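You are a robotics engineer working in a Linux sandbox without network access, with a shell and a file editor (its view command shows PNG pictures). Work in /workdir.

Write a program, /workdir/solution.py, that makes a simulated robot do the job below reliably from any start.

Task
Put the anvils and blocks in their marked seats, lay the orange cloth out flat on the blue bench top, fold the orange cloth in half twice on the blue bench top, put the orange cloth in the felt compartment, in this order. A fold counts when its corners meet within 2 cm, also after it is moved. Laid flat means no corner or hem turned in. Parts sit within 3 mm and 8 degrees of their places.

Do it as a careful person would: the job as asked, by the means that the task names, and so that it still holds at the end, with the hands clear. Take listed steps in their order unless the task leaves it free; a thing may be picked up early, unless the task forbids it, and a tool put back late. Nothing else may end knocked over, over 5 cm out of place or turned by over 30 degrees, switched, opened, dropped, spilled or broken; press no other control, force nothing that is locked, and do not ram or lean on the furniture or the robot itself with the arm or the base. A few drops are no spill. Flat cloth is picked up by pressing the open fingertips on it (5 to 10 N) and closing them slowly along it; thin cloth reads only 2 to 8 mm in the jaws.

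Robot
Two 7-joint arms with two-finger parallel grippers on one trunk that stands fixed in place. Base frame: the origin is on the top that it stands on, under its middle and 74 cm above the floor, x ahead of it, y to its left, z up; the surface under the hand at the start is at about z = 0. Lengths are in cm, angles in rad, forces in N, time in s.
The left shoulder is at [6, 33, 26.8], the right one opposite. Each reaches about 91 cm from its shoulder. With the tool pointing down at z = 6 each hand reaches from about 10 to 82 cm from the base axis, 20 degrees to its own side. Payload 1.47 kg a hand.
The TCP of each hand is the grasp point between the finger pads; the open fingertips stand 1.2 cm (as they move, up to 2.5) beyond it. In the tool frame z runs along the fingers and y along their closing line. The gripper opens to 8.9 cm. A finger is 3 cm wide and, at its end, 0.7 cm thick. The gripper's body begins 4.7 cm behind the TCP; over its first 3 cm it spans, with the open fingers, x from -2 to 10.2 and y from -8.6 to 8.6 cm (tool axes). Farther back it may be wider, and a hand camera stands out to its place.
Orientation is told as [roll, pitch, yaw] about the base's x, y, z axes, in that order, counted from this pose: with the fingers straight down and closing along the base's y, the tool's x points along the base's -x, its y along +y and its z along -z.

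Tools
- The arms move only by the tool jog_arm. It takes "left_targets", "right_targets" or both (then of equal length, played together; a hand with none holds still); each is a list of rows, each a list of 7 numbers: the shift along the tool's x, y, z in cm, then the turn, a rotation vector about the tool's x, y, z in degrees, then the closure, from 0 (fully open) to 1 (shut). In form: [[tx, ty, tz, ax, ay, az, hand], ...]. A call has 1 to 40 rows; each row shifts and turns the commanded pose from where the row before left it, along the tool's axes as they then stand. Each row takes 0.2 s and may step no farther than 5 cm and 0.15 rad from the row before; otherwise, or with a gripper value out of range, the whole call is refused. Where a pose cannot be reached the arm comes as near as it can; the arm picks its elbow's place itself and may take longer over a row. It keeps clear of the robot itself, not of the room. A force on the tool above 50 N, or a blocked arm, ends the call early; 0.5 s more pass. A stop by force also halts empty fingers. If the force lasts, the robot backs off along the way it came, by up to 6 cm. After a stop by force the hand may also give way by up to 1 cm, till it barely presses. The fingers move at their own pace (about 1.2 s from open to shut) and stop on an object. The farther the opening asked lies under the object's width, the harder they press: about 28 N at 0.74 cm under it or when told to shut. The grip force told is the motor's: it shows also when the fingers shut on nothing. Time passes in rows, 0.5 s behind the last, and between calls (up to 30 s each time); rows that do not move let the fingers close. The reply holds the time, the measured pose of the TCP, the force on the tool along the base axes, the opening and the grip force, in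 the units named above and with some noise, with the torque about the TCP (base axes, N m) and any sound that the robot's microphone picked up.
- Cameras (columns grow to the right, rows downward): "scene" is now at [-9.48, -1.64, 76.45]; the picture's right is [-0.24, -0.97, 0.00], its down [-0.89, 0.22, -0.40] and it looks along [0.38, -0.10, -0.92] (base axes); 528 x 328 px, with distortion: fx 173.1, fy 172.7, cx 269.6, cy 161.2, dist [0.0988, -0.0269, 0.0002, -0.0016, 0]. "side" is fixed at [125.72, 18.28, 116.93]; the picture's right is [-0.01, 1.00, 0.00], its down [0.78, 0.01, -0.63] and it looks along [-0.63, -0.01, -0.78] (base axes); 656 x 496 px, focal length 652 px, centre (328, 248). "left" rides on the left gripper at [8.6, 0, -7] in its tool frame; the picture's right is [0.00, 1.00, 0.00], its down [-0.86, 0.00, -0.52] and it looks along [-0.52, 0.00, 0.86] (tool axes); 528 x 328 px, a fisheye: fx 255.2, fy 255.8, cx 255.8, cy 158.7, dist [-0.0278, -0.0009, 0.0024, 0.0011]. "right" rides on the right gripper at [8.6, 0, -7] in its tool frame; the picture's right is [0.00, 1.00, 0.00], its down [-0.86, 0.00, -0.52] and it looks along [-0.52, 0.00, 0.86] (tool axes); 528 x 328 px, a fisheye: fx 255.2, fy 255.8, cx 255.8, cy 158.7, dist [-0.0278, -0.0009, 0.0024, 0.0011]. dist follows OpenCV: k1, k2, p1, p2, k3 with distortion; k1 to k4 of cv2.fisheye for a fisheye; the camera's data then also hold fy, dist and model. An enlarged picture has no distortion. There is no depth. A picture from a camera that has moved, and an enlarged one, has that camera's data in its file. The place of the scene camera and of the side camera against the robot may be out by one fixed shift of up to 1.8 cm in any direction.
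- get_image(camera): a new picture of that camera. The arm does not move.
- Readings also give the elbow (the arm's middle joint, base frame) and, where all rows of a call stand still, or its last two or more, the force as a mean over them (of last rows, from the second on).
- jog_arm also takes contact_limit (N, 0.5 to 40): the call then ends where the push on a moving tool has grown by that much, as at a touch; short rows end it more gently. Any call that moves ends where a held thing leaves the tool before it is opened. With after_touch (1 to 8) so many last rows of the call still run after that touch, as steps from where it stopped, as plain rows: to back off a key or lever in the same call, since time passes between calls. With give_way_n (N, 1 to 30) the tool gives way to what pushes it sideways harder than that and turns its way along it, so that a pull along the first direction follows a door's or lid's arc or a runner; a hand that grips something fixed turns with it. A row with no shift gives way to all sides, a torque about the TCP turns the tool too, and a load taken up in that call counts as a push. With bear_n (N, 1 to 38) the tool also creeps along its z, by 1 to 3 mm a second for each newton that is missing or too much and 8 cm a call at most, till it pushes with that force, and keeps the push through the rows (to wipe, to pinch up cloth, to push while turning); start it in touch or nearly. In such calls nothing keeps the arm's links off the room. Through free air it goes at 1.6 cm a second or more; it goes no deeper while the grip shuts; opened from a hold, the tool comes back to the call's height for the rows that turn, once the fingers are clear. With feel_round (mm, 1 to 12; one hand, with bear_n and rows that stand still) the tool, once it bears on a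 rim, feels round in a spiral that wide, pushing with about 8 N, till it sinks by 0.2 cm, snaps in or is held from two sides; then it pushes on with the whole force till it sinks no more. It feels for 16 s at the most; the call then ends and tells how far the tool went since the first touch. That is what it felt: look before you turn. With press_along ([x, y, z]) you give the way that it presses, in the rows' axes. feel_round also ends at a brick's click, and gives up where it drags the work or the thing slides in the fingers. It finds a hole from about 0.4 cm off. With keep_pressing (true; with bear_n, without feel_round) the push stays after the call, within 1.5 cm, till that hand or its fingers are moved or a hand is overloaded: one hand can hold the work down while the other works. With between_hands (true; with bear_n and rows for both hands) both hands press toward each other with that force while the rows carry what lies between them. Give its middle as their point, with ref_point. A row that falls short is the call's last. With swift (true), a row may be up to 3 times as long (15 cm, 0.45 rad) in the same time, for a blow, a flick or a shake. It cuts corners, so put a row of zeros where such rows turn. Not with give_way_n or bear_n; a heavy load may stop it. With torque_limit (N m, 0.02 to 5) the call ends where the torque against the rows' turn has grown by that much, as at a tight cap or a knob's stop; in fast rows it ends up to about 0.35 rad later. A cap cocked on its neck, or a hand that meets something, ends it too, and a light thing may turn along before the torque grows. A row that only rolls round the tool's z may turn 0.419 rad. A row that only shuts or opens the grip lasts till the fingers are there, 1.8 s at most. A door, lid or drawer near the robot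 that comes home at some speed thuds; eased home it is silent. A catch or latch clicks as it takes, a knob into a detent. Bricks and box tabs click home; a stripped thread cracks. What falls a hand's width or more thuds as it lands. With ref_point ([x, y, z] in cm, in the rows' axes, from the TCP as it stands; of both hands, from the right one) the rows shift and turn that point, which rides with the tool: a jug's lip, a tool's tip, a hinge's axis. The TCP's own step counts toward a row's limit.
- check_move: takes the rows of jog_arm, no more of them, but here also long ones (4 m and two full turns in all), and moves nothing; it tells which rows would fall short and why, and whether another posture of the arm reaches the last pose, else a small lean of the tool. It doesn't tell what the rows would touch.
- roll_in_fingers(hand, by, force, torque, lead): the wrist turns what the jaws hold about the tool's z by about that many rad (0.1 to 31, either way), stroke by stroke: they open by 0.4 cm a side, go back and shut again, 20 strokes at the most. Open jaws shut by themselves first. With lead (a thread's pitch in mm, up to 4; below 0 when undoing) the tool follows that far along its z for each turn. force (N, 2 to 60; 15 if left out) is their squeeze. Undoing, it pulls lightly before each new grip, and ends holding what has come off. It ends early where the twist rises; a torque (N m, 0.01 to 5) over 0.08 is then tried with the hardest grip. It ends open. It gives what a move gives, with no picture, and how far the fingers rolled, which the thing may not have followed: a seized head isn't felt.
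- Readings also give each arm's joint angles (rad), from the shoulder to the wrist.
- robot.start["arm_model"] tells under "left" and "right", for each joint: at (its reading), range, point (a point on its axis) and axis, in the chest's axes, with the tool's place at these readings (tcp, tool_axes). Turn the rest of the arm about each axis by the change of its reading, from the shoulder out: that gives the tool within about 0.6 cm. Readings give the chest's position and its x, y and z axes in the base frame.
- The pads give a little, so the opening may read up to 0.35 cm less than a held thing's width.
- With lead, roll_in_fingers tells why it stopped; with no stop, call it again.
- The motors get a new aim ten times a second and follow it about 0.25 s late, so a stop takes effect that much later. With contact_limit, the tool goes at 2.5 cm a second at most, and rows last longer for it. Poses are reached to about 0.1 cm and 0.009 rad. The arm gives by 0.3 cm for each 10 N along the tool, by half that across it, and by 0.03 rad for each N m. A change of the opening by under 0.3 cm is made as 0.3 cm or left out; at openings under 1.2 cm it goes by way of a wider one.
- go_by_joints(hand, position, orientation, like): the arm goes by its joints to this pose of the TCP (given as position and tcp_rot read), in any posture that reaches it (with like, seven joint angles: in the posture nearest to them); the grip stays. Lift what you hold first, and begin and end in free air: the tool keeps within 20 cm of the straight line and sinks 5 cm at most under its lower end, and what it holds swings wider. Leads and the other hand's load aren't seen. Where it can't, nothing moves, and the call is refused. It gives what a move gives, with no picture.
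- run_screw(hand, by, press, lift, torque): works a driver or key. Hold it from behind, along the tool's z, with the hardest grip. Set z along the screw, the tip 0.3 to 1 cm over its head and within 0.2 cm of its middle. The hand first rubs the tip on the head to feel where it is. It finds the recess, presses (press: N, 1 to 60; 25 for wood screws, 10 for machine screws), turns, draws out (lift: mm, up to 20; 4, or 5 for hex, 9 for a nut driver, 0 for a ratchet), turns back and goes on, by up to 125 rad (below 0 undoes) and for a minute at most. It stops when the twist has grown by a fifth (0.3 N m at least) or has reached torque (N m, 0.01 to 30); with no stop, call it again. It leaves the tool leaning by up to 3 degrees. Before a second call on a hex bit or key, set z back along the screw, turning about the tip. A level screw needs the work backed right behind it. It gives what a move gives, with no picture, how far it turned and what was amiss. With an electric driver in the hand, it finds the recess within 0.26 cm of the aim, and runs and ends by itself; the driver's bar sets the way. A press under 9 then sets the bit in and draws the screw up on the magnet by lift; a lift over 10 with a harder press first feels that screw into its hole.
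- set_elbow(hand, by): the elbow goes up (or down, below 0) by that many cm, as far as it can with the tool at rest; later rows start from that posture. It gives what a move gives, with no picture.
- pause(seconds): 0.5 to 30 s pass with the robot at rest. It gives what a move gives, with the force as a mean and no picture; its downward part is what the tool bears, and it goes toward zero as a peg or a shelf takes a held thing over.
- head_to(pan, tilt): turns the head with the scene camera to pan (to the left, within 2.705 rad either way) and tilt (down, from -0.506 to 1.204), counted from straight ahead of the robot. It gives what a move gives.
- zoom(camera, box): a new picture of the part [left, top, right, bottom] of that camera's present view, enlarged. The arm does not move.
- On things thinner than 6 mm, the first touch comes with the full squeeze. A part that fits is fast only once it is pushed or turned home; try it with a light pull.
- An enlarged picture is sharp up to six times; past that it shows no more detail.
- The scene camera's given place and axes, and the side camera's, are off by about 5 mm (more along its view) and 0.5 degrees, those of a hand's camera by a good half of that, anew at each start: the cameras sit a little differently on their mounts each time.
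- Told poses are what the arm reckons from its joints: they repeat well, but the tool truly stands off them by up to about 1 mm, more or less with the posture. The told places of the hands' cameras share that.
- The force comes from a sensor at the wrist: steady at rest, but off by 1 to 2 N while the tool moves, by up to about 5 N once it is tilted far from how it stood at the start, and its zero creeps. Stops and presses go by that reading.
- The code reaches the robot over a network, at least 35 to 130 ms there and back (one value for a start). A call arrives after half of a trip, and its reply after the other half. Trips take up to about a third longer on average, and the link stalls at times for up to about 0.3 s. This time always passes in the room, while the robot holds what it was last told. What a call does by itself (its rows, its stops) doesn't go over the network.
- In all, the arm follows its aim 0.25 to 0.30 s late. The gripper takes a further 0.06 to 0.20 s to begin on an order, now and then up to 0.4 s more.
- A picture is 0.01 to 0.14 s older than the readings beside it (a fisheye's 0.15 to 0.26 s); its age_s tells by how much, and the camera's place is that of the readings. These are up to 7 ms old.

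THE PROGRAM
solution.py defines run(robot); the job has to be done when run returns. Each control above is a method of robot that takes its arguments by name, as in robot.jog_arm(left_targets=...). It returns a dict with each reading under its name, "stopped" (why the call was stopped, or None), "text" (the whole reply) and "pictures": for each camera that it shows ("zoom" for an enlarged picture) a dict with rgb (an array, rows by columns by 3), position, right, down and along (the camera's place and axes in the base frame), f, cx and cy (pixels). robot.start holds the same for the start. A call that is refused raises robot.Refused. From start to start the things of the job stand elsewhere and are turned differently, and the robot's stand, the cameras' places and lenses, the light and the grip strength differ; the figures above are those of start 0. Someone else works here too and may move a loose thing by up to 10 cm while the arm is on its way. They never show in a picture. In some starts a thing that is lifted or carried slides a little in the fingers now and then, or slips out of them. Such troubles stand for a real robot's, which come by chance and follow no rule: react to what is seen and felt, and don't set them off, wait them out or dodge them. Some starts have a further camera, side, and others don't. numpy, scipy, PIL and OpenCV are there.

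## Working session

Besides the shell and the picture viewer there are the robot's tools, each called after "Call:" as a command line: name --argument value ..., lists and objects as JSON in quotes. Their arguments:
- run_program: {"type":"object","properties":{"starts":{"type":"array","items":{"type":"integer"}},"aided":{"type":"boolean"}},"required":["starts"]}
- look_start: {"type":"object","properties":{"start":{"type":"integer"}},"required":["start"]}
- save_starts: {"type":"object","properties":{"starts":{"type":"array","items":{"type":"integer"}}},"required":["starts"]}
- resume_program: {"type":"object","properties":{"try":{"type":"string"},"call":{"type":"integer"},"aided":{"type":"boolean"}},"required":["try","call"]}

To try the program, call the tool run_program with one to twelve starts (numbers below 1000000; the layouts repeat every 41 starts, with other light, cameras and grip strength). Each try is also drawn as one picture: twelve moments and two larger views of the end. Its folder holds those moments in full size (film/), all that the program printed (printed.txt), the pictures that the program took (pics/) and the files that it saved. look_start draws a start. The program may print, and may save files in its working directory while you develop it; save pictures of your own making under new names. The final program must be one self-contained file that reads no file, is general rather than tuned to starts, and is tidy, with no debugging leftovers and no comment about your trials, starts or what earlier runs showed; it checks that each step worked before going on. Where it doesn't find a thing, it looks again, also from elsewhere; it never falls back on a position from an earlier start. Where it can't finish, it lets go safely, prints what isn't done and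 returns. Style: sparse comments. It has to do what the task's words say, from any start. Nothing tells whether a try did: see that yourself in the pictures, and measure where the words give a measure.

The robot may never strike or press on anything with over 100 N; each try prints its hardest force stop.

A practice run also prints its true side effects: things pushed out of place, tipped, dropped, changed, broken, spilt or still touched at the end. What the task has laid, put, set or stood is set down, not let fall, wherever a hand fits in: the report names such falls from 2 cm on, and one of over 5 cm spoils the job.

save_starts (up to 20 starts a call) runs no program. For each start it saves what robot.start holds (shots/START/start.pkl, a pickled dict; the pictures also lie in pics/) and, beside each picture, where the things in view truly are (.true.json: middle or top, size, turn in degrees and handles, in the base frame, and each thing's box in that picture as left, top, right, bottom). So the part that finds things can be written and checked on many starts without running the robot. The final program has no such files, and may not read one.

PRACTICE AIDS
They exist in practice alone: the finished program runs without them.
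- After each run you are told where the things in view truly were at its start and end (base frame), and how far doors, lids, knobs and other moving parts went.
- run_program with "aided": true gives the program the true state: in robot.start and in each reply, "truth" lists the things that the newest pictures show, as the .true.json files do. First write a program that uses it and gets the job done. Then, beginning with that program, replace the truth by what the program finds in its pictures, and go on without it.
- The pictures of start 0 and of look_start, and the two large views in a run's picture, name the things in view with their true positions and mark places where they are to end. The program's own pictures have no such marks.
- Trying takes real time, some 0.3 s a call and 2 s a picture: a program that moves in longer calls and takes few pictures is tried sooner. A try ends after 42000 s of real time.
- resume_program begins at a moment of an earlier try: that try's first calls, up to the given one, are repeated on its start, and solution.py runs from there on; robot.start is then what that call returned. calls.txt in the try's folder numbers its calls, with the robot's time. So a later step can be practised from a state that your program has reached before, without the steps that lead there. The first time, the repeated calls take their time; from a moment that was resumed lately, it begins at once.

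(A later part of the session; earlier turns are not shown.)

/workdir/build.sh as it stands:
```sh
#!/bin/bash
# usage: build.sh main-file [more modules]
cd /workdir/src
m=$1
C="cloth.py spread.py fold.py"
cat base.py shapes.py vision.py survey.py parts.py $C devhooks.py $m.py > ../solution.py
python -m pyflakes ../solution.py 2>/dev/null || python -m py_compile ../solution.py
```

```bash
cd /workdir/src; ls -la; wc -l *.py; cat build.sh; cat run_cloth.py; cat devhooks.py; cat mock.py
```

```text
total 376
drwxr-xr-x 2 agent agent  4096 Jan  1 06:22 .
drwxr-xr-x 8 agent agent  4096 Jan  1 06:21 ..
-rw-r--r-- 1 agent agent  2093 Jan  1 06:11 _x.py
-rw-r--r-- 1 agent agent 12544 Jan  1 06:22 base.py
-rw-r--r-- 1 agent agent 20170 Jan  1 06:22 cloth.py
-rw-r--r-- 1 agent agent 14484 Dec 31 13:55 cloth_v1.txt
-rw-r--r-- 1 agent agent 24341 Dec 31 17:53 cloth_v2.txt
-rw-r--r-- 1 agent agent 37473 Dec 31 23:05 cloth_v3.txt
-rw-r--r-- 1 agent agent 36906 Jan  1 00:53 cloth_v4.txt
-rw-r--r-- 1 agent agent 41136 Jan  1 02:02 cloth_v5.txt
-rw-r--r-- 1 agent agent  4563 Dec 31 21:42 devhooks.py
-rw-r--r-- 1 agent agent  2443 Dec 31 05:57 exp1.py
-rw-r--r-- 1 agent agent  1211 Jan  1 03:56 exp10.py
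-rw-r--r-- 1 agent agent  1638 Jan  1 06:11 exp11.py
-rw-r--r-- 1 agent agent  1373 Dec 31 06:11 exp2.py
-rw-r--r-- 1 agent agent  1028 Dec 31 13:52 exp3.py
-rw-r--r-- 1 agent agent  6768 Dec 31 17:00 exp4.py
-rw-r--r-- 1 agent agent  3074 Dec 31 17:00 exp5.py
-rw-r--r-- 1 agent agent  2374 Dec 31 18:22 exp6.py
-rw-r--r-- 1 agent agent   827 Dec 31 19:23 exp7.py
-rw-r--r-- 1 agent agent  2830 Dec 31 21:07 exp8.py
-rw-r--r-- 1 agent agent   609 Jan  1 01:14 exp9.py
-rw-r--r-- 1 agent agent 17729 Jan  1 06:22 fold.py
-rw-r--r-- 1 agent agent   455 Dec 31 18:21 known.py
-rw-r--r-- 1 agent agent 17693 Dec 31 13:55 parts.py
-rw-r--r-- 1 agent agent   490 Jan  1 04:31 run_cloth.py
-rw-r--r-- 1 agent agent   225 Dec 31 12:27 run_parts.py
-rw-r--r-- 1 agent agent   972 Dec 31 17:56 run_res.py
-rw-r--r-- 1 agent agent  8419 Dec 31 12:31 shapes.py
-rw-r--r-- 1 agent agent 10370 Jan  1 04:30 spread.py
-rw-r--r-- 1 agent agent 14387 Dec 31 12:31 survey.py
-rw-r--r-- 1 agent agent  8430 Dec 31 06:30 vision.py
    43 _x.py
   306 base.py
   356 cloth.py
    98 devhooks.py
    44 exp1.py
    26 exp10.py
    30 exp11.py
    21 exp2.py
    17 exp3.py
   132 exp4.py
    59 exp5.py
    50 exp6.py
    23 exp7.py
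    49 exp8.py
    15 exp9.py
   272 fold.py
    13 known.py
   321 parts.py
    16 run_cloth.py
    10 run_parts.py
    25 run_res.py
   168 shapes.py
   174 spread.py
   269 survey.py
   181 vision.py
  2718 total


def run(robot):
    rig = DEV["rig"] = Rig(robot)
    DEV["limit"] = 4300
    V.update(slant=(0, 2.5)[int(robot.start["pictures"]["scene"]["rgb"].sum()) % 2])
    debug("variant", start_number(robot), V)
    try:
        site = Site(rig)
        site.measure("right", site.views_of_parts)
        job = Folding(site)
        for _ in range(3):
            job.run()
            debug("ACT", "DONE")
    except (Exception, OutOfTime):
        debug("CRASH", traceback.format_exc()[-700:])


import pickle, time, traceback
np.set_printoptions(precision=2, suppress=True, linewidth=250)
DEV = dict(t0=time.time(), n=0, rig=None, limit=1500, log=open("log.txt", "w"))
TN = {'flat anvil': 'flat anvil', 'vee anvil': 'vee anvil', 'steel block': 'steel hardness block', 'brass block': 'brass hardness block'}


def plain(x):
    if isinstance(x, View):
        return dict(kind="view", rgb=x.rgb, told=plain(x.told), pose=plain(x.pose), f=x.f, centre=x.centre, lens=x.lens,
                    fingers=[(s.half, plain(s.pose), s.round) for s in x.fingers])
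    if isinstance(x, Pose):
        return dict(kind="pose", p=x.p, R=x.R)
    if isinstance(x, dict):
        return {k: plain(v) for k, v in x.items()}
    if isinstance(x, (list, tuple)):
        return [plain(v) for v in x]
    return x


def truth(name):
    for t in DEV["rig"].state.get("truth") or []:
        if t["name"] == TN.get(name, name):
            return t


def keep(tag, **items):
    DEV["n"] += 1
    rig = DEV["rig"]
    items.update(truth=rig.state.get("truth"), tools={h: rig.pose(h) for h in HANDS})
    pickle.dump(plain(items), open(f"d{DEV['n']:03d}_{tag.replace(' ', '_')}.pkl", "wb"))
    return f"#{DEV['n']}"


def debug(tag, *a):
    if tag == "note":
        a[0].note = a[1:]
        return
    if tag == "open corner":
        job, corner, outward = a
        rig = job.rig
        debug("hand", dict(keep=1, view=rig.close_up("right", corner, 6)), cloth_truth(job), fold_error(15))
        return
    if tag == "found":
        job, views = a
        a = [keep(tag, views=views, parts=job.parts, case=job.site.case)]
        a += [(n[:3], job.site.case.inv()(p.p), round(np.degrees(tilt_of(p.R)))) for n, p in job.parts.items()]
    elif tag == "peek":
        a = [keep(tag, view=peek(a[0], a[1])), *a[2:], cloth_truth(a[0])]
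    elif len(a) == 5 and isinstance(a[1], View):
        name, view, before, after, agreement = a
        t = truth(name)
        a = [keep(tag, name=name, view=view, before=before, after=after), name, "shift", after.p - before.p,
             "turn", np.degrees(rotvec(after.R @ before.R.T)), agreement]
        if t and tag != "seat row":
            a += ["seen-true", after.p - t["centre"], "tilt", np.degrees(tilt_of(after.R)), t["tilt"], "yaw", t["yaw"]]
    elif a and isinstance(a[0], dict) and a[0].pop("keep", 0):
        a = [keep(tag, **a[0]), *a[1:]]
    sim = DEV["rig"].state.get("time", 0) if DEV["rig"] else 0
    text = " ".join(f"{x:.2f}" if isinstance(x, float) else str(x) for x in a).replace("array", "").replace("\n", " | ")
    print(f"[{sim:.0f} {time.time() - DEV['t0']:.0f}] {tag}: {text}", file=DEV["log"], flush=True)
    if time.time() - DEV["t0"] > DEV["limit"]:
        DEV["limit"] = 1e9
        raise OutOfTime()


class OutOfTime(BaseException):
    pass


def start_number(robot):
    return {(36.9, 28.0, 36.0): 0, (38.7, 25.4, 28.2): 1, (41.9, 19.7, 29.9): 2, (44.3, 29.9, 25.5): 3, (35.0, 30.2, 35.0): 4, (42.1, 32.0, 29.1): 5, (32.9, 21.2, 36.1): 6, (42.1, 33.0, 25.8): 7, (38.8, 25.3, 30.4): 8, (47.7, 39.8, 27.7): 9, (37.1, 27.6, 36.2): 10, (39.1, 24.6, 32.8): 11, (39.8, 23.7, 29.6): 12, (37.8, 26.8, 30.9): 13, (50.3, 32.8, 28.1): 14, (44.3, 29.8, 31.8): 15, (39.1, 24.7, 28.7): 16, (37.3, 27.4, 30.6): 17, (37.9, 26.5, 32.2): 18, (42.1, 32.8, 27.7): 19, (51.4, 42.1, 31.3): 20, (43.1, 35.1, 28.6): 21, (42.6, 18.0, 28.6): 22, (39.9, 33.6, 29.7): 23, (41.9, 27.6, 28.2): 24, (39.2, 30.9, 27.6): 25, (36.4, 28.4, 31.4): 26, (41.1, 34.0, 28.0): 27, (49.8, 37.1, 35.6): 28, (50.0, 35.0, 30.5): 29}.get(tuple(round(float(x), 1) for x in robot.start["left_position"]),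 -1)


def cloth_truth(job):
    t = truth("orange cloth")
    return t and (np.round(job.site.case.inv()(t["own_corners"]), 1).tolist(), t["top_z"], t.get("lies_open"))


def fold_error(length):
    t = truth("orange cloth")
    if not t:
        return None
    c = np.array(t["own_corners"])
    d = norm(c[:, None] - c)
    return "ERR", round(float(d.max() if length < 20 else min(max(d[0, 1], d[2, 3]), max(d[0, 3], d[1, 2]))), 2)


def peek(job, point):
    rig = job.rig
    camera = "side" if "side" in rig.robot.start["pictures"] else "scene"
    wide = View(rig.robot.start["pictures"][camera])
    point = at_height(point, point[2] * 0.55)
    half = wide.f[0] * 21 / norm(point - wide.pose.p)
    m = np.clip(wide.project(point), half, wide.size - 1 - half)
    reply = rig.note(rig.robot.zoom(camera=camera, box=np.round([*(m - half), *(m + half)]).astype(int).tolist()))
    return View(reply["pictures"]["zoom"])cat: build.sh: No such file or directory
cat: mock.py: No such file or directory
```

```bash
cd /workdir/src; cat base.py
```

```text
from itertools import combinations, product

import cv2
import numpy as np
from scipy import ndimage
from scipy.optimize import least_squares
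from scipy.spatial.transform import Rotation

HANDS = ("left", "right")
OTHER = {"left": "right", "right": "left"}
SIDE = {"left": 1, "right": -1}
UP = np.array([0.0, 0.0, 1.0])
TOOL_DOWN = np.diag([-1.0, 1.0, -1.0])
CAMERA_AT = np.array([8.6, 0.0, -7.0])
CAMERA_TILT = np.radians(31.1)
FULL_OPEN = 8.9


class Trouble(Exception):
    """A step did not work out."""


def unit(v):
    v = np.asarray(v, float)
    return v / np.maximum(np.linalg.norm(v, axis=-1, keepdims=True), 1e-12)


def norm(v):
    return np.linalg.norm(v, axis=-1)


def turn(rotvec):
    return Rotation.from_rotvec(rotvec).as_matrix()


def rotvec(R):
    return Rotation.from_matrix(R).as_rotvec()


def heading(v):
    return np.arctan2(v[1], v[0])


def level(angle):
    return np.array([np.cos(angle), np.sin(angle), 0.0])


def wrap(angle):
    return (angle + np.pi) % (2 * np.pi) - np.pi


def at_height(p, z):
    return np.array([p[0], p[1], z], float)


class Pose:
    def __init__(self, p=(0, 0, 0), R=np.eye(3)):
        self.p, self.R = np.array(p, float), np.array(R, float)

    def __call__(self, points):
        return np.asarray(points, float) @ self.R.T + self.p

    def __matmul__(self, other):
        return Pose(self(other.p), self.R @ other.R)

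    def inv(self):
        return Pose(-self.R.T @ self.p, self.R.T)

    def shifted(self, by):
        return Pose(self.p + by, self.R)


def tip_reach(width):
    """How far the fingertips stand beyond the TCP; they swing on 5.5 cm links."""
    return np.sqrt(5.5 ** 2 - (3.55 - (FULL_OPEN - width) / 2) ** 2) - 3.0


def tool_axes(yaw, lean=(0, 0, 0)):
    """Tool turned by yaw, with its fingers leaning from straight down toward the level vector lean (rad)."""
    return turn(np.cross(lean, UP)) @ turn(UP * yaw) @ TOOL_DOWN


def tool_yaw(R):
    return np.arctan2(-R[1, 0] - R[0, 1], R[1, 1] - R[0, 0])


def tool_lean(R):
    return unit(at_height(R[:, 2], 0)) * (np.pi - tilt_of(R))


def tilt_of(R):
    return np.arccos(np.clip(R[2, 2], -1, 1))


class View:
    """A picture with its camera."""

    def __init__(self, picture, mount=Pose(), fingers=()):
        self.rgb, self.fingers, self.tone = picture["rgb"], fingers, None
        axes = np.array([picture["right"], picture["down"], picture["along"]], float).T
        self.told = Pose(picture["position"], Rotation.from_matrix(axes).as_matrix())
        self.pose = self.told @ mount
        self.f = np.array([picture["f"], picture.get("fy", picture["f"])], float)
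        self.centre = np.array([picture["cx"], picture["cy"]], float)
        self.size = np.array(self.rgb.shape[1::-1])
        self.lens = None
        if picture.get("model"):
            k = picture["dist"]
            if picture["model"] == "fisheye":
                a = np.linspace(0, 1.5, 400)
                self.lens = np.tan(a), a * (1 + k[0] * a ** 2 + k[1] * a ** 4 + k[2] * a ** 6 + k[3] * a ** 8)
            else:
                r = np.linspace(0, 1.9, 400)
                self.lens = r, np.maximum.accumulate(r * (1 + k[0] * r ** 2 + k[1] * r ** 4 + k[4] * r ** 6))

    def project(self, points):
        q = (np.asarray(points, float) - self.pose.p) @ self.pose.R
        xy = q[..., :2] / np.maximum(q[..., 2:], 1e-3)
        if self.lens:
            r = np.maximum(norm(xy), 1e-9)
            xy = xy * (np.interp(r, *self.lens, right=50) / r)[..., None]
        return xy * self.f + self.centre

    def rays(self, pixels):
        xy = (np.asarray(pixels, float) - self.centre) / self.f
        if self.lens:
            r = np.maximum(norm(xy), 1e-9)
            xy = xy * (np.interp(r, *self.lens[::-1]) / r)[..., None]
        return unit(np.concatenate([xy, np.ones_like(xy[..., :1])], -1) @ self.pose.R.T)

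    def on_level(self, pixels, z):
        d = self.rays(pixels)
        return self.pose.p + d * (z - self.pose.p[2]) / np.minimum(d[..., 2:], -1e-3)

    def inside(self, pixels, margin=0):
        return np.all((pixels >= margin) & (pixels <= self.size - 1 - margin), -1)


class Rig:
    """The two arms and their cameras, moved by poses in the base frame."""

    def __init__(self, robot):
        self.robot = robot
        self.state = dict(robot.start)
        self.opening = {h: self.width(h) if self.state[h + "_finger_force"] < 5 else 0.0 for h in HANDS}
        self.mount = {h: Pose() for h in (*HANDS, "scene", "side")}
        self.shoulder = {"left": np.array([6, 33, 26.8]), "right": np.array([6, -33, 26.8])}
        self.lens = {}

    def note(self, reply):
        self.state.update(reply)
        return reply

    def pose(self, hand):
        R = Rotation.from_euler("xyz", self.state[hand + "_tcp_rot"]).as_matrix() @ TOOL_DOWN
        return Pose(self.state[hand + "_position"], R)

    def width(self, hand):
        return self.state[hand + "_width"]

    def force(self, hand):
        return np.array(self.state[hand + "_ft_force"], float)

    def fingers(self):
        return [solid.placed(self.pose(h)) for h in HANDS for solid in gripper_solids(self.width(h))]

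    def last_joint(self, hand):
        return self.state[hand + "_joint angles"][6] * SIDE[hand]

    def wrist_turn(self, hand, pose):
        """The tool's yaw counted from the middle of the last joint's range."""
        return wrap(tool_yaw(pose.R) - heading(pose([0, 0, -25]) - self.shoulder[hand]) - np.pi)

    def path(self, hand, goals, step, swing, counts=None):
        """Poses from the present one through the goals, never turning the wrist through its stop."""
        start = self.pose(hand)
        twist = self.last_joint(hand) + wrap(self.wrist_turn(hand, start) - self.last_joint(hand))
        legs = []
        for i, goal in enumerate(goals):
            yaw0, lean0, lean1 = tool_yaw(start.R), tool_lean(start.R), tool_lean(goal.R)
            spin = wrap(tool_yaw(goal.R) - yaw0)
            change = self.wrist_turn(hand, goal) - twist
            if abs(spin) > 0.3 or norm(goal.p - start.p) > 15:
                spin = change + wrap(spin - change)
            twist += spin + wrap(change - spin)
            n = counts[i] if counts else int(max(1, np.ceil(norm(goal.p - start.p) / step),
                                                 np.ceil(np.hypot(spin, 1.3 * norm(lean1 - lean0)) / swing)))
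            legs.append([Pose(start.p + (goal.p - start.p) * s, tool_axes(yaw0 + spin * s, lean0 + (lean1 - lean0) * s))
                         for s in np.arange(1, n + 1) / n])
            start = goal
        return legs

    def rows(self, start, poses, openings):
        out = []
        for pose, opening in zip(poses, openings):
            step = start.inv() @ pose
            closure = float(np.clip(1 - opening / FULL_OPEN, 0, 1))
            out.append([*step.p.tolist(), *np.degrees(rotvec(step.R)).tolist(), closure])
            start = pose
        return out

    def jog(self, rows, **options):
        for i in range(0, len(next(iter(rows.values()))), 40):
            reply = self.note(self.robot.jog_arm(**{h + "_targets": r[i:i + 40] for h, r in rows.items()}, **options))
            debug("jog", {h: self.pose(h).p for h in rows}, (reply["stopped"] or "")[:90], [l[:300] for l in reply["text"].split("\n") if "out of reach" in l] or "")
            if reply["stopped"] or "out of reach" in reply["text"]:
                return False
        return True

    def move(self, goals, opening=None, step=4.0, swing=0.125, rest=0, **options):
        """Take each hand in goals through its poses, together; tells whether they came through."""
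        goals = {h: [g] if isinstance(g, Pose) else list(g) for h, g in goals.items()}
        counts = np.max([[len(leg) for leg in self.path(h, g, step, swing)] for h, g in goals.items()], 0).tolist()
        rows = {}
        for h, g in goals.items():
            poses = sum(self.path(h, g, step, swing, counts), []) + g[-1:] * rest
            self.opening[h] = self.opening[h] if opening is None else opening
            rows[h] = self.rows(self.pose(h), poses, [self.opening[h]] * len(poses))
        return self.jog(rows, **options)

    def stroke(self, shifts, openings, **options):
        """Shift the hands from where they were last sent, a row for each shift, so that a push is kept up."""
        rows = {}
        for h, way in shifts.items():
            rows[h] = self.rows(self.pose(h), [self.pose(h).shifted(by) for by in way], openings)
            self.opening[h] = openings[-1]
        return self.jog(rows, **options)

    def route(self, hand, goal, height=16.0):
        """Up, across and down to the goal."""
        ends = self.pose(hand), goal
        return [Pose(at_height(end.p, max(end.p[2], height)), end.R) for end in ends] + [goal]

    def travel(self, hand, goal, opening=None):
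        if self.move({hand: self.route(hand, goal)}, opening, rest=2):
            return
        if not self.state["stopped"]:
            self.unbend(hand)
        if not self.move({hand: self.route(hand, goal, 22)}, opening, rest=2):
            raise Trouble(f"the {hand} hand was stopped on its way")

    def repose(self, hand, pose):
        """Go to the pose by the joints, into the posture with the elbow up."""
        like = [-SIDE[hand] * heading(pose.p - self.shoulder[hand]), 0.3, 0, 2, 0, 1.2, SIDE[hand] * self.wrist_turn(hand, pose)]
        try:
            self.note(self.robot.go_by_joints(hand=hand, position=pose.p.tolist(), like=list(map(float, like)),
                                              orientation=Rotation.from_matrix(pose.R @ TOOL_DOWN).as_euler("xyz").tolist()))
            debug("reposed", hand, self.state[hand + "_joint angles"], self.state["stopped"])
        except self.robot.Refused as refusal:
            print(refusal)

    def unbend(self, hand):
        """Bring an arm that has run out of reach back to an easy place."""
        out = at_height(self.pose(hand).p - self.shoulder[hand], 0)
        self.repose(hand, Pose(self.shoulder[hand] + unit(out) * np.clip(norm(out) - 10, 30, 50), tool_axes(heading(out) + np.pi)))

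    def park(self, hand):
        outward = 0.7 * SIDE[hand]
        place = self.shoulder[hand] + 30 * level(outward) + 2 * UP
        if norm(self.pose(hand).p - place) > 3:
            self.travel(hand, Pose(place, tool_axes(outward + np.pi + np.clip(self.last_joint(hand), -2.4, 2.4))))

    def reaches(self, hand, goals):
        poses = sum(self.path(hand, goals, 12.0, 0.5), [])
        try:
            reply = self.robot.check_move(**{hand + "_targets": self.rows(self.pose(hand), poses, [4.0] * len(poses))})
        except self.robot.Refused as refusal:
            debug("refused", str(refusal))
            return False
        debug("check", reply["text"][:300])
        return "fall short" not in reply["text"]

    def grip(self, hand, opening, rows=1, rest=0):
        openings = np.linspace(self.opening[hand], opening, rows + 1)[1:].tolist() + [opening] * rest
        return self.stroke({hand: np.zeros((len(openings), 3))}, openings)

    def picture(self, camera):
        picture = self.note(self.robot.get_image(camera=camera))["pictures"][camera]
        view = View(picture, self.mount[camera], self.fingers())
        if camera in HANDS:
            self.lens[camera] = View(picture)
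            self.lens[camera].pose = self.pose(camera).inv() @ view.told
        return view

    def close_up(self, hand, point, radius):
        """An enlarged picture of a ball round the point."""
        if hand not in self.lens:
            self.picture(hand)
        lens = self.lens[hand]
        q = self.pose(hand).inv()(point)
        half = min(lens.f[0] * np.arctan(radius / norm(q - lens.pose.p)), lens.size[1] / 2 - 1)
        middle = np.clip(lens.project(q), half, lens.size - 1 - half)
        box = np.round([*(middle - half), *(middle + half)]).astype(int).tolist()
        picture = self.note(self.robot.zoom(camera=hand, box=box))["pictures"]["zoom"]
        return View(picture, self.mount[hand], self.fingers())


def camera_pose(target, distance, yaw, slant=0.0):
    """Tool pose whose camera looks at target, heading yaw, slant rad up from straight down."""
    R = tool_axes(yaw, level(yaw) * (slant - CAMERA_TILT))
    sight = level(yaw) * np.sin(slant) - UP * np.cos(slant)
    return Pose(np.asarray(target) - sight * distance - R @ CAMERA_AT, R)


def tips_at(point, R, width=0.0):
    return Pose(np.asarray(point) - R[:, 2] * tip_reach(width), R)
```

```bash
cd /workdir/src; cat fold.py
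```

```text
BITE, CARRY_PITCH = 2.6, 0.8
TRAIN = 24.1


def layer_corners(view, corner, inward, screens):
    """Where corners of cloth show in a view from in front, the clearest first: two sharp edges run inward round a bright wedge."""
    grid, angles = pixel_grid([220, 220]), np.radians(np.arange(-30, 31, 7.5))
    places = corner + 0.3 * UP + (grid * 0.04 - 3.2) @ [level(heading(inward) + s * np.pi / 4) for s in (-1, 1)]
    red, _, blue = np.moveaxis(sample(blur(view.rgb, 0.9), view.project(places)), -1, 0)
    tone = np.log(red + 40) - 0.3 * np.log(blue + 40)
    slope, legs = np.dstack([cv2.Scharr(tone, -1, *d) / 32 for d in ((1, 0), (0, 1))]), {}
    for order, angle in product((1, -1), angles):
        along, across = level(angle)[:2][::order], level(angle + np.pi / 2)[:2][::order]
        rise = np.float32(slope @ across)
        edge = rise - 1.5 * np.abs(slope @ along) - np.max([sample(rise, grid + across * s) for s in (-2.5, 2.5)], 0).clip(0)
        edge = cv2.dilate(np.float32(np.clip(edge / 0.025, 0, 1)), np.ones((2, 2)))
        ahead, behind = (np.mean([sample(edge, grid + along * s) for s in steps], 0) for steps in (range(2, 9), range(-9, -3)))
        legs[order, angle] = ahead - 0.3 * behind
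    score = blur(np.max([np.minimum(legs[1, a], legs[-1, b]) for a, b in product(angles, repeat=2) if -0.7 < a + b < 0.45], 0), 1)
    on_cloth = np.roll(red - blue, (-4, -4), (0, 1)) > 0.3 * np.percentile(red - blue, 90)
    peaks = (score == ndimage.maximum_filter(score, 13)) & (score > 0.55) & on_cloth
    found = places[peaks][np.argsort(-score[peaks])]
    return found[in_sight(view, found, 12) & ~hidden(screens, view.pose.p, found, -0.15)]


def clasp_pose(tips, outward, pitch, width=0.0):
    """The right hand pitched over to take a hem between its jaws; tips is the end of the lower pad."""
    axes = tool_axes(heading(outward) - np.pi / 2, -outward * pitch)
    return tips_at(tips + axes[:, 1] * np.sign(axes[2, 1]) * width / 2, axes, width)


class EndHold(Hold):
    """The end of the once folded cloth: the left hand pinches its closed corner, the right clasps its open one."""

    def __init__(self, rig, corner, outward, width, gape=3.9):
        mouths = [corner - outward * (gape + ON_HEM) + np.cross(outward, UP) * by for by in (width - FINGER_IN + 0.5, FINGER_IN + 0.1)]
        super().__init__(rig, {h: (mouth, outward) for h, mouth in zip(HANDS, mouths)}, (1, -1), gape)
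        self.pinching = ["left"]

    def tools(self, station):
        outward = level(station[3])
        lead = unit(UP * max(station[2], 2) + 2 * outward) * (self.depth - BITE - 0.4)
        return {**super().tools(station), "right": clasp_pose(self.mouth("right", station) + lead, outward, CARRY_PITCH)}


class Folding(Spreading):
    """Spreads the cloth, folds it twice and lays it on the felt.

    For a fold the cloth is hung up by one end, its free half is laid down backward, and the held end is brought forward onto it.
    """

    def side_pinch(self, outline, side, offset):
        """A pinch across one side of the outline, offset along it from its middle."""
        outward, points = outline.facing(*side), outline.stretch(*side)
        spot = outline.at(side).mean(0) + np.cross(UP, outward) * offset
        near = points[np.argsort(norm(np.cross(points - spot, outward)))[:10]]
        return spot + outward * (((near - spot) @ outward).max() - GAPE - ON_HEM), outward

    def turning_point(self, hold, hem, outward):
        return hold.at(hem - outward * (TRAIN - hold.depth), 12, outward)

    def first_holds(self, outline):
        outward, hem = -self.across, self.place(-1, -5)
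        side = max(outline.sides, key=lambda side: outline.facing(*side) @ self.way(-80))
        half = outline.length(*side) / 2 + 0.2 - FINGER_IN
        hold = Hold(self.rig, {h: self.side_pinch(outline, side, SIDE[h] * half) for h in HANDS}, (1, 1), GAPE)
        drop, turning_point = CLOTH_SIDE - hold.depth, self.turning_point(hold, hem, outward)
        yield self.over_brink(hold, outward, drop, [turning_point])
        hold.descent = [hold.at(hem - outward * 9, 12, outward), turning_point]
        yield hold.hang(hold.at(hem + outward * 9, drop + 3.2, outward))

    def free_corner(self, hand, guess, outward, sideways):
        """Where a corner of the cloth's free end lies, and how much of it is cut off."""
        view = self.rig.close_up(hand, guess, 7)
        points = view.on_level(np.argwhere(cloth_mask(view, self.site))[::3, ::-1], 0.2)
        points = points[~hidden(self.obstacles + view.fingers, view.pose.p, points, 0.3)] - guess
        a, b = (points[(np.abs(points) < 6).all(1)] @ np.transpose([outward, sideways])).T
        if len(a) < 200:
            return guess, np.inf
        aside = np.percentile(b[a > np.percentile(a, 99.9) - 3.5], 99.8)
        ahead = np.percentile(a[b > aside - 3.5], 99.8)
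        cut = ahead + aside - np.percentile(a + b, 99.98)
        debug("corner", dict(keep=1, view=view, case=self.site.case), hand, self.site.case.inv()(guess + ahead * outward + aside * sideways), ahead, aside, cut, cloth_truth(self))
        return guess + ahead * outward + aside * sideways, cut

    def free_end(self, hold, bluntest):
        """The left and the right corner that lie before the hands, or None if they are not lying straight."""
        outward, corners = level(hold.station[3]), []
        for h in HANDS:
            sideways = np.cross(UP, outward) * hold.side * SIDE[h]
            guess = at_height(hold.mouth(h, hold.station), 0) + outward * (TRAIN - hold.depth) + sideways * FINGER_IN
            corner, cut = self.free_corner(h if h in hold.pinching else "left", guess, outward, sideways)
            if cut > bluntest or norm(corner - guess) > 4:
                return None
            corners.append(corner)
        hem, axis = corners[0] - corners[1], unit(at_height(np.mean(corners, 0) - hold.station[:3], 0))
        debug("square", norm(hem) - hold.span - 2 * FINGER_IN, hem @ axis)
        return corners if abs(norm(hem) - hold.span - 2 * FINGER_IN) < 2 and abs(hem @ axis) < 1.7 else None

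    def lay_back(self, hold, bluntest):
        """Hang the cloth up and lay its free half down; gives that half's corners."""
        self.trail, self.held = None, []
        for way_up in (hold.rise, hold.rise[-2:], hold.rise[-2:]):
            self.carry(hold, way_up)
            self.tighten(hold)
            self.carry(hold, hold.descent, 3, rest=3)
            corners = self.free_end(hold, bluntest)
            if corners:
                return corners
            debug("ACT", "re")
        self.follow(hold, glide([hold.station, hold.at(hold.station[:3] - 6 * level(hold.station[3]), 1.5)]))
        raise Trouble("the cloth's free end would not lie straight")

    def bring_over(self, hold, hem, outward, ground):
        """Carry the held end forward until it is at hem, and pin it there."""
        short = hold.depth - 1.05
        self.carry(hold, [hold.at(hem - outward * (short + by), z, outward) for by, z in ((6.5, 10.5), (1.5, 4.5), (0, 2.1))], 2.2)
        self.trail, self.last_seen, hold.ground = outward, hem - outward * CLOTH_SIDE / 4, ground
        self.land(hold)

    def inspect(self, stacks):
        """Make sure that corners meet; a stack is its place, its number of corners, its diagonal and the heading of the view."""
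        rig = self.rig
        goals = {h: camera_pose(place, 18, heading(self.way(sight)), 0.75) for h, (place, _, _, sight) in stacks.items()}
        rig.move({h: rig.route(h, goal, 8) for h, goal in goals.items()}, FULL_OPEN, step=4.8, swing=0.14, rest=2)
        spreads = []
        for h, (place, count, diagonal, _) in stacks.items():
            view = rig.close_up(h, place + self.way(diagonal), 4.5)
            corners = layer_corners(view, place, self.way(diagonal), self.obstacles)[:count]
            spreads.append(norm(corners[:, None] - corners).max() if len(corners) else np.inf)
            debug("front", dict(keep=1, view=view, case=self.site.case, corner=place, inward=self.way(diagonal)), h, len(corners), "SPREAD", float(spreads[-1]), fold_error(15 if max(s[1] for s in stacks.values()) > 2 else 31), cloth_truth(self))
        if max(spreads) > 1.93:
            raise Trouble("the cloth's corners do not meet")

    def checked(self, outline, length):
        debug("FOLDED", fold_error(length))
        if not outline.is_rectangle(length, CLOTH_SIDE / 2, 2.2) or abs(outline.share * 2 * CLOTH_SIDE / length - 0.98) > 0.1:
            raise Trouble("the cloth's layers do not lie evenly")
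        return outline

    def first_fold(self, hold):
        """The fold is set a little askew, against the way in which the second fold will shift its layers."""
        debug("ACT", "f1")
        self.pinch(hold, 0.8)
        left, right = self.lay_back(hold, 1.4)
        line, hem = unit(left - right), (left + right) / 2
        self.bring_over(hold, hem + 0.4 * line * (1 + (hold.station[:3] - hem) @ line), level(heading(line) - np.pi / 2 + 0.02), 0)
        self.unpinch(hold, hold.gape + 0.2)
        self.inspect({"left": (left, 2, 135, 135), "right": (right, 2, 45, 45)})
        return self.checked(self.look(20, 0.3), CLOTH_SIDE)

    def slide(self, spot, layers, shift, spin=0.0):
        """Press the open fingertips on the folded cloth and move it over the bench as one piece."""
        rig, facing = self.rig, self.way(170 - np.degrees(max(spin, 0)))
        self.press_on(Hold(rig, {"left": (at_height(spot, (layers + 1) * LAYER / 2), facing)}, [-1], 7.0, sweep=0), 7.0)
        start, shares = rig.pose("left"), np.linspace(0, 1, int(max(norm(shift) / 1.5, abs(spin) / 0.13)) + 5)[1:]
        rig.move({"left": [Pose(start.p + at_height(shift, 0) * s, turn(UP * spin * s) @ start.R) for s in shares]}, swing=0.149, rest=1)
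        debug("slid", rig.force("left"))
        rig.stroke({"left": np.outer([0.5, 1.5, 4], UP)}, [7.0] * 3)

    def open_corner(self, outline):
        """Where the cloth's own corners meet on the side of the case, the way that side faces and its width."""
        edge, end = (max(outline.sides, key=lambda side: outline.facing(*side) @ -way) for way in (self.across, self.along))
        outward = unit(np.cross(outline.facing(*edge), UP) * outline.length(*edge) + outline.facing(*end) * outline.length(*end))
        axes, mark = np.array([outward, np.cross(UP, outward)]), outline.at(end[1])
        points = (outline.points - mark) @ axes.T
        return mark + points[norm(points) < 3.5].max(0) @ axes, outward, np.ptp(points[points[:, 0] > -5, 1])

    def clasp(self, outline, layers, spot, facing, angle, grasp):
        """Slide the open corner off the bench's edge into the right hand's waiting jaws.

        The fingers come in at angle to the cloth's side, and their tips reach grasp along it and across it.
        """
        rig, length = self.rig, 2 * CLOTH_SIDE / layers
        corner, outward, _ = self.open_corner(outline)
        press, spin = np.array([-3.5 - 0.28 * length, -8.5, 0]), wrap(heading(facing) - heading(outward))
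        start = corner + turn(UP * heading(outward)) @ press
        end = self.place(spot, self.brink + 1.2) + turn(UP * heading(facing)) @ press
        self.slide(start, layers, end - start, spin)
        self.last_seen = end + turn(UP * spin) @ (outline.middle - start)
        for _ in range(2):
            outline = self.checked(self.look(8 + 0.4 * length), length)
            self.brink = self.find_brink(outline.view, spot)
            corner, outward, width = self.open_corner(outline)
            inward, back = np.cross(outward, UP), level(heading(outward) + angle)
            tips, start = corner - grasp[0] * outward + grasp[1] * inward, corner + turn(UP * heading(outward)) @ press
            shift = inward * ((self.place(0, self.brink - 0.7) - tips - 1.55 * np.cross(back, UP)) @ self.across) / (inward @ self.across)
            debug("edge", self.brink, self.site.case.inv()(corner), np.degrees(heading(-outward) - heading(self.along)), width, norm(shift))
            if rig.pose("right").p[2] > 15 and abs(rig.state["right_joint angles"][2]) > 0.3:
                rig.repose("right", rig.pose("right"))
            waiting = clasp_pose(tips + shift - 2.2 * UP, back, 1.3, 4.6)
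            beside = waiting.shifted(-2.5 * self.across)
            if not (rig.move({"right": rig.route("right", beside.shifted(9 * UP), 14) + [beside.shifted(4.5 * UP)]}, 4.6, rest=1)
                    and rig.move({"right": [beside, waiting]}, step=0.5, contact_limit=12, rest=2)):
                raise Trouble("the right hand did not get to the bench's edge")
            debug("waiting", rig.force("right"), rig.state["right_joint angles"], rig.pose("right").p - waiting.p)
            self.slide(start, layers, shift)
            debug("hand", dict(keep=1, view=rig.close_up("right", tips + shift, 5), case=self.site.case), cloth_truth(self))
            widths = [3.7, 2.8, 2.1, 1.4, 0.7, 0, 0, 0]
            rig.stroke({"right": [clasp_pose(tips + shift + UP * (0.2 - 0.52 * w), back, 1.3, w).p - waiting.p for w in widths]}, widths)
            debug("clasped", rig.width("right"), rig.force("right"))
            if layers / 2 + 0.4 < rig.width("right") / LAYER < 2.3 * layers:
                return corner + shift, outward, width
            rig.move({"right": waiting}, 4.6, rest=4)
            self.slide(start + shift, layers, -shift)
        raise Trouble("the right hand did not catch the cloth's corner")

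    def unclasp(self, outward):
        way = (0, 0.3), (0, 0.6), (0, 0.7), (0.5, 0.7), (1.5, 0.8), (2.5, 1.1), (3.3, 1.8), (3.8, 3), (3.9, 6)
        self.rig.stroke({"right": [outward * by + UP * z for by, z in way]}, [2.0] * len(way))

    def second_fold(self, outline):
        debug("ACT", "f2")
        rig, outward = self.rig, -self.along
        hold = EndHold(rig, *self.clasp(outline, 2, -1, self.way(196), 0, (BITE, FINGER_IN)))
        rig.move({"right": hold.tools(hold.station)["right"]})
        self.pinch(hold, 0.9, 1.65 * LAYER)
        drop, top, start = CLOTH_SIDE - hold.depth, self.place(-16.5, -2.5), hold.station[:3]
        hold.rise = [hold.at(start, 8), hold.at(0.8 * start + 0.2 * top, drop + 3), hold.at(top, drop + 3, outward)]
        hold.descent = [hold.at(self.place(-5.5, -1.1), drop - 1.5, outward), hold.at(self.place(3.5, 0), drop - 7, outward),
                        self.turning_point(hold, self.place(-6, 0), outward)]
        closed, corner = self.lay_back(hold, 2.2)
        line = unit(closed - corner)
        outward = np.cross(line, UP) * hold.side
        self.bring_over(hold, corner - 0.45 * outward + line * (hold.span / 2 + FINGER_IN - 0.75), unit(outward - 0.1 * line), 2 * LAYER)
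        tips = corner - (BITE + 1.2) * outward + (FINGER_IN - 0.85) * line + 1.1 * UP
        rig.move({"right": clasp_pose(tips, outward, CARRY_PITCH)}, step=0.6)
        debug("peek", self, tips, rig.force("right"), self.site.case.inv()(rig.state["right_elbow"]))
        self.unclasp(outward)
        self.unpinch(hold, hold.gape - 0.6)
        self.inspect({"left": (closed, 2, -45, -78), "right": (corner, 4, 45, 45)})
        return self.checked(self.look(14, 0.3), CLOTH_SIDE / 2)

    def stow(self, outline):
        """Take the packet by its four corners, so that they stay together, and lay it on the felt."""
        debug("ACT", "st")
        rig, felt, outward = self.rig, self.site.case(FELT), self.way(-45)
        corner, facing, _ = self.clasp(outline, 4, -9, self.way(188), np.pi / 4, (2.3, 2.3))
        back, drop = level(heading(facing) + np.pi / 4), 18
        rig.move({"left": rig.route("left", Pose(self.place(-3, 12) + 28 * UP, tool_axes(heading(-self.across))))})
        up = [clasp_pose(corner - back * by + UP * z, back, pitch) for by, z, pitch in ((5, 5, 1.0), (10, 14, 0.6))]
        up.append(clasp_pose(self.place(-9, -13) + UP * (drop + 9), self.way(255), 0.45))
        over, down = ([clasp_pose(felt + outward * by + UP * z, outward, 0.45) for by, z in way] for way in
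                      (((-4, drop + 7), (-10, drop + 4), (-10.5, drop + 1.5)), ((-6, drop - 1.6), (2, 9), (6.1, 3.4), (7.5, 1.6))))
        self.trail = None
        for way, step, rest in ((up, 2.5, 0), (over, 2, 3), (down, 1.5, 1)):
            arrived = rig.move({"right": way}, step=step, rest=rest)
            self.last_seen = rig.pose("right").p
            debug("peek", self, rig.pose("right").p, rig.width("right"), rig.force("right"))
            if not (arrived and self.holds("right")):
                if self.holds("right") and self.last_seen[2] > 9:
                    rig.move({"right": rig.route("right", clasp_pose(self.place(-8, -5) + 2 * UP, back, 0.45), self.last_seen[2])}, step=2.5)
                raise Trouble("the cloth did not get to the felt")
        self.unclasp(outward)
        self.inspect({"right": (felt + 10.5 * outward, 4, 135, 135)})
        self.last_seen = felt
        outline = self.checked(self.look(14, FELT[2] + 0.3), CLOTH_SIDE / 2)
        debug("STOWED", np.abs(self.site.case.inv()(outline.points) - FELT).max(0), fold_error(15))
        if np.any(np.abs(self.site.case.inv()(outline.points) - FELT)[:, :2] > FELT_HALF + 0.3):
            raise Trouble("the cloth is not inside the felt compartment")

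    def run(self):
        for _ in range(6):
            hold = self.spread(lambda outline: self.first_feasible(self.first_holds(outline)))
            try:
                return self.stow(self.second_fold(self.first_fold(hold)))
            except Trouble as trouble:
                debug("TROUBLE", str(trouble))
                self.let_go()
        raise Trouble("the cloth could not be folded and put away")
```

```bash
cd /workdir; cat build.sh; cat mock.py; cat ed.py
```

```text
#!/bin/bash
# usage: build.sh main-file [more modules]
cd /workdir/src
m=$1
C="cloth.py spread.py fold.py"
cat base.py shapes.py vision.py survey.py parts.py $C devhooks.py $m.py > ../solution.py
python -m pyflakes ../solution.py 2>/dev/null || python -m py_compile ../solution.py
"""dry run of the cloth code: kinematics only, scripted outlines"""
import os,pickle,sys
os.makedirs('/tmp/mock',exist_ok=True); os.chdir('/tmp/mock')
exec(compile(open('/workdir/solution.py').read(),'/workdir/solution.py','exec'))
CASEP=Pose([27.635,-1.495,0],turn(UP*np.pi/4))
SCRIPT=[[(30,-8),(45,-6),(48,8),(34,8)],[(26,-8),(48,-4),(50,18),(27,21)],[(17,17),(33,-8),(50,16)],[(18,-13),(48,-13),(47,14),(44,16),(18,17.5)],[(18,-13),(47,-13),(49.2,-10.8),(49.2,18.2),(18,18.2)],[(16.8,-5.8),(47.5,-5.8),(47.5,9.5),(16.8,9.5)],[(18,-5),(33,-5),(33,10),(18,10)],[(-7.5,-4.5),(7.5,-4.5),(7.5,10.5),(-7.5,10.5)]]
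class Mock:
    class Refused(Exception): pass
    def __init__(s):
        s.start=pickle.load(open('/workdir/shots/%s/start.pkl'%(sys.argv[1] if len(sys.argv)>1 else 0),'rb')); s.s=dict(s.start); s.stage=0; s.closed=False; s.r=Rig(s)
    def jog_arm(s,left_targets=None,right_targets=None,**o):
        for h,rows in (('left',left_targets),('right',right_targets)):
            if rows is None: continue
            assert 1<=len(rows)<=40
            s.r.state=s.s; P=s.r.pose(h)
            for r in rows:
                assert norm(np.array(r[:3]))<=5 and norm(np.radians(r[3:6]))<=(.15 if norm(np.array(r[:5]))>1e-6 else .419) and 0<=r[6]<=1,r
                P=P@Pose(r[:3],turn(np.radians(r[3:6])))
                w=s.r.wrist_turn(h,P)
            s.s[h+'_position']=P.p.tolist(); s.s[h+'_tcp_rot']=Rotation.from_matrix(P.R@TOOL_DOWN).as_euler('xyz').tolist()
            s.s[h+'_width']=max([.2,.2,.2,.2,.2,.42,.8,.8][min(s.stage,7)],(1-r[6])*8.9); s.s[h+'_joint angles']=[0]*6+[w*SIDE[h]]
            s.low=min(getattr(s,'low',9),min((1-r[6])*8.9 for r in rows)); s.s[h+'_ft_force']=[0,0,max(0,(tip_reach(s.s[h+'_width'])-P.p[2]+.1)/.03)]
            n=len(rows)
        c=rows[-1][6]==1 if rows else left_targets[-1][6]==1
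        if s.stage>8: raise OutOfTime()
        s.closed=c; s.s['time']+=n*.2+.7
        s.s.update(stopped=None,text=''); return dict(s.s)
    def check_move(s,**k): return dict(text='every row is in reach')
    def get_image(s,camera):
        s.r.state=s.s; P=s.r.pose(camera); p=dict(s.start['pictures'][camera])
        R=P.R@np.array([[0,1,0],[-.856,0,-.517],[-.517,0,.856]]).T
        p.update(position=P(CAMERA_AT),right=R[:,0],down=R[:,1],along=R[:,2]); return dict(pictures={camera:p})
    def zoom(s,camera,box):
        p=s.get_image(camera)['pictures'][camera]; k=528/(box[2]-box[0])*.9
        p.update(model=None,f=p['f']*k,fy=p['f']*k,cx=(p['cx']-(box[0]+box[2])/2)*k+264,cy=(p['cy']-(box[1]+box[3])/2)*k+264,rgb=np.full((528,528,3),(90,120,170),np.uint8))
        q=View(p).project(CASEP([(u,v,0) for u,v in SCRIPT[min(s.stage,7)]]))
        cv2.fillPoly(p['rgb'],[np.clip(q,-5e3,5e3).astype(np.int32)],(220,130,30)); return dict(pictures=dict(zoom=p))
def fake_site(self,rig):
    self.rig=rig; self.case=CASEP; self.views=[]; b=self.bench=Bench.__new__(Bench); b.plan=Plan(CASEP.p,85,.5)
    q=CASEP.inv()(b.plan.points); b.map=clearance((abs(q[...,0]-15.1)<60)&(abs(q[...,1]-9.1)<35.5),.5)
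Site.__init__=fake_site
Seating.__init__=lambda *a:None; Seating.run=lambda *a:None
Folding.free_corner=lambda s,h,g,*a:(g,0)
peek=lambda *a:None
Folding.find_brink=lambda *a:-26.8; Site.measure=lambda *a:None
_sl=Folding.slide
def sl(self,spot,layers,shift,spin=0.0):
    _sl(self,spot,layers,shift,spin); k=min(self.rig.robot.stage,7)
    P=CASEP([(u,v,0) for u,v in SCRIPT[k]]); P=(P-spot)@turn(UP*spin).T+spot+shift
    SCRIPT[k]=[tuple(p[:2]) for p in CASEP.inv()(P)]
Folding.slide=sl
_db=debug
def debug(tag,*a):
    _db(tag,*a); r=DEV['rig'].robot
    if tag=='pinched' or tag=='clasped' and r.stage==6: r.stage+=1
    if tag=='ACT' and a[0]=='i': SCRIPT[4]=[(18,-13),(49.2,-13),(49.2,18.2),(18,18.2)]
    if tag=='ACT' and a[0]=='DONE': SCRIPT[7]=SCRIPT[7]
run(Mock())
print(*[l[:900 if 'CRASH' in l else 150] for l in open('log.txt') if ' jog:' not in l and 'peek' not in l and 'ed: {' not in l and 'down:' not in l and ' no:' not in l and 'hand:' not in l and 'closed' not in l and 'slid' not in l][-int(os.environ.get('N',70)):],sep='')
def edit(f,*pairs):
    s=open(f).read()
    for old,new in pairs:
        if isinstance(old,tuple):
            a=s.index(old[0]); old=s[a:s.index(old[1],a)] if old[1] else s[a:]
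        assert s.count(old)==1,(old,s.count(old))
        s=s.replace(old,new)
    open(f,'w').write(s)
```

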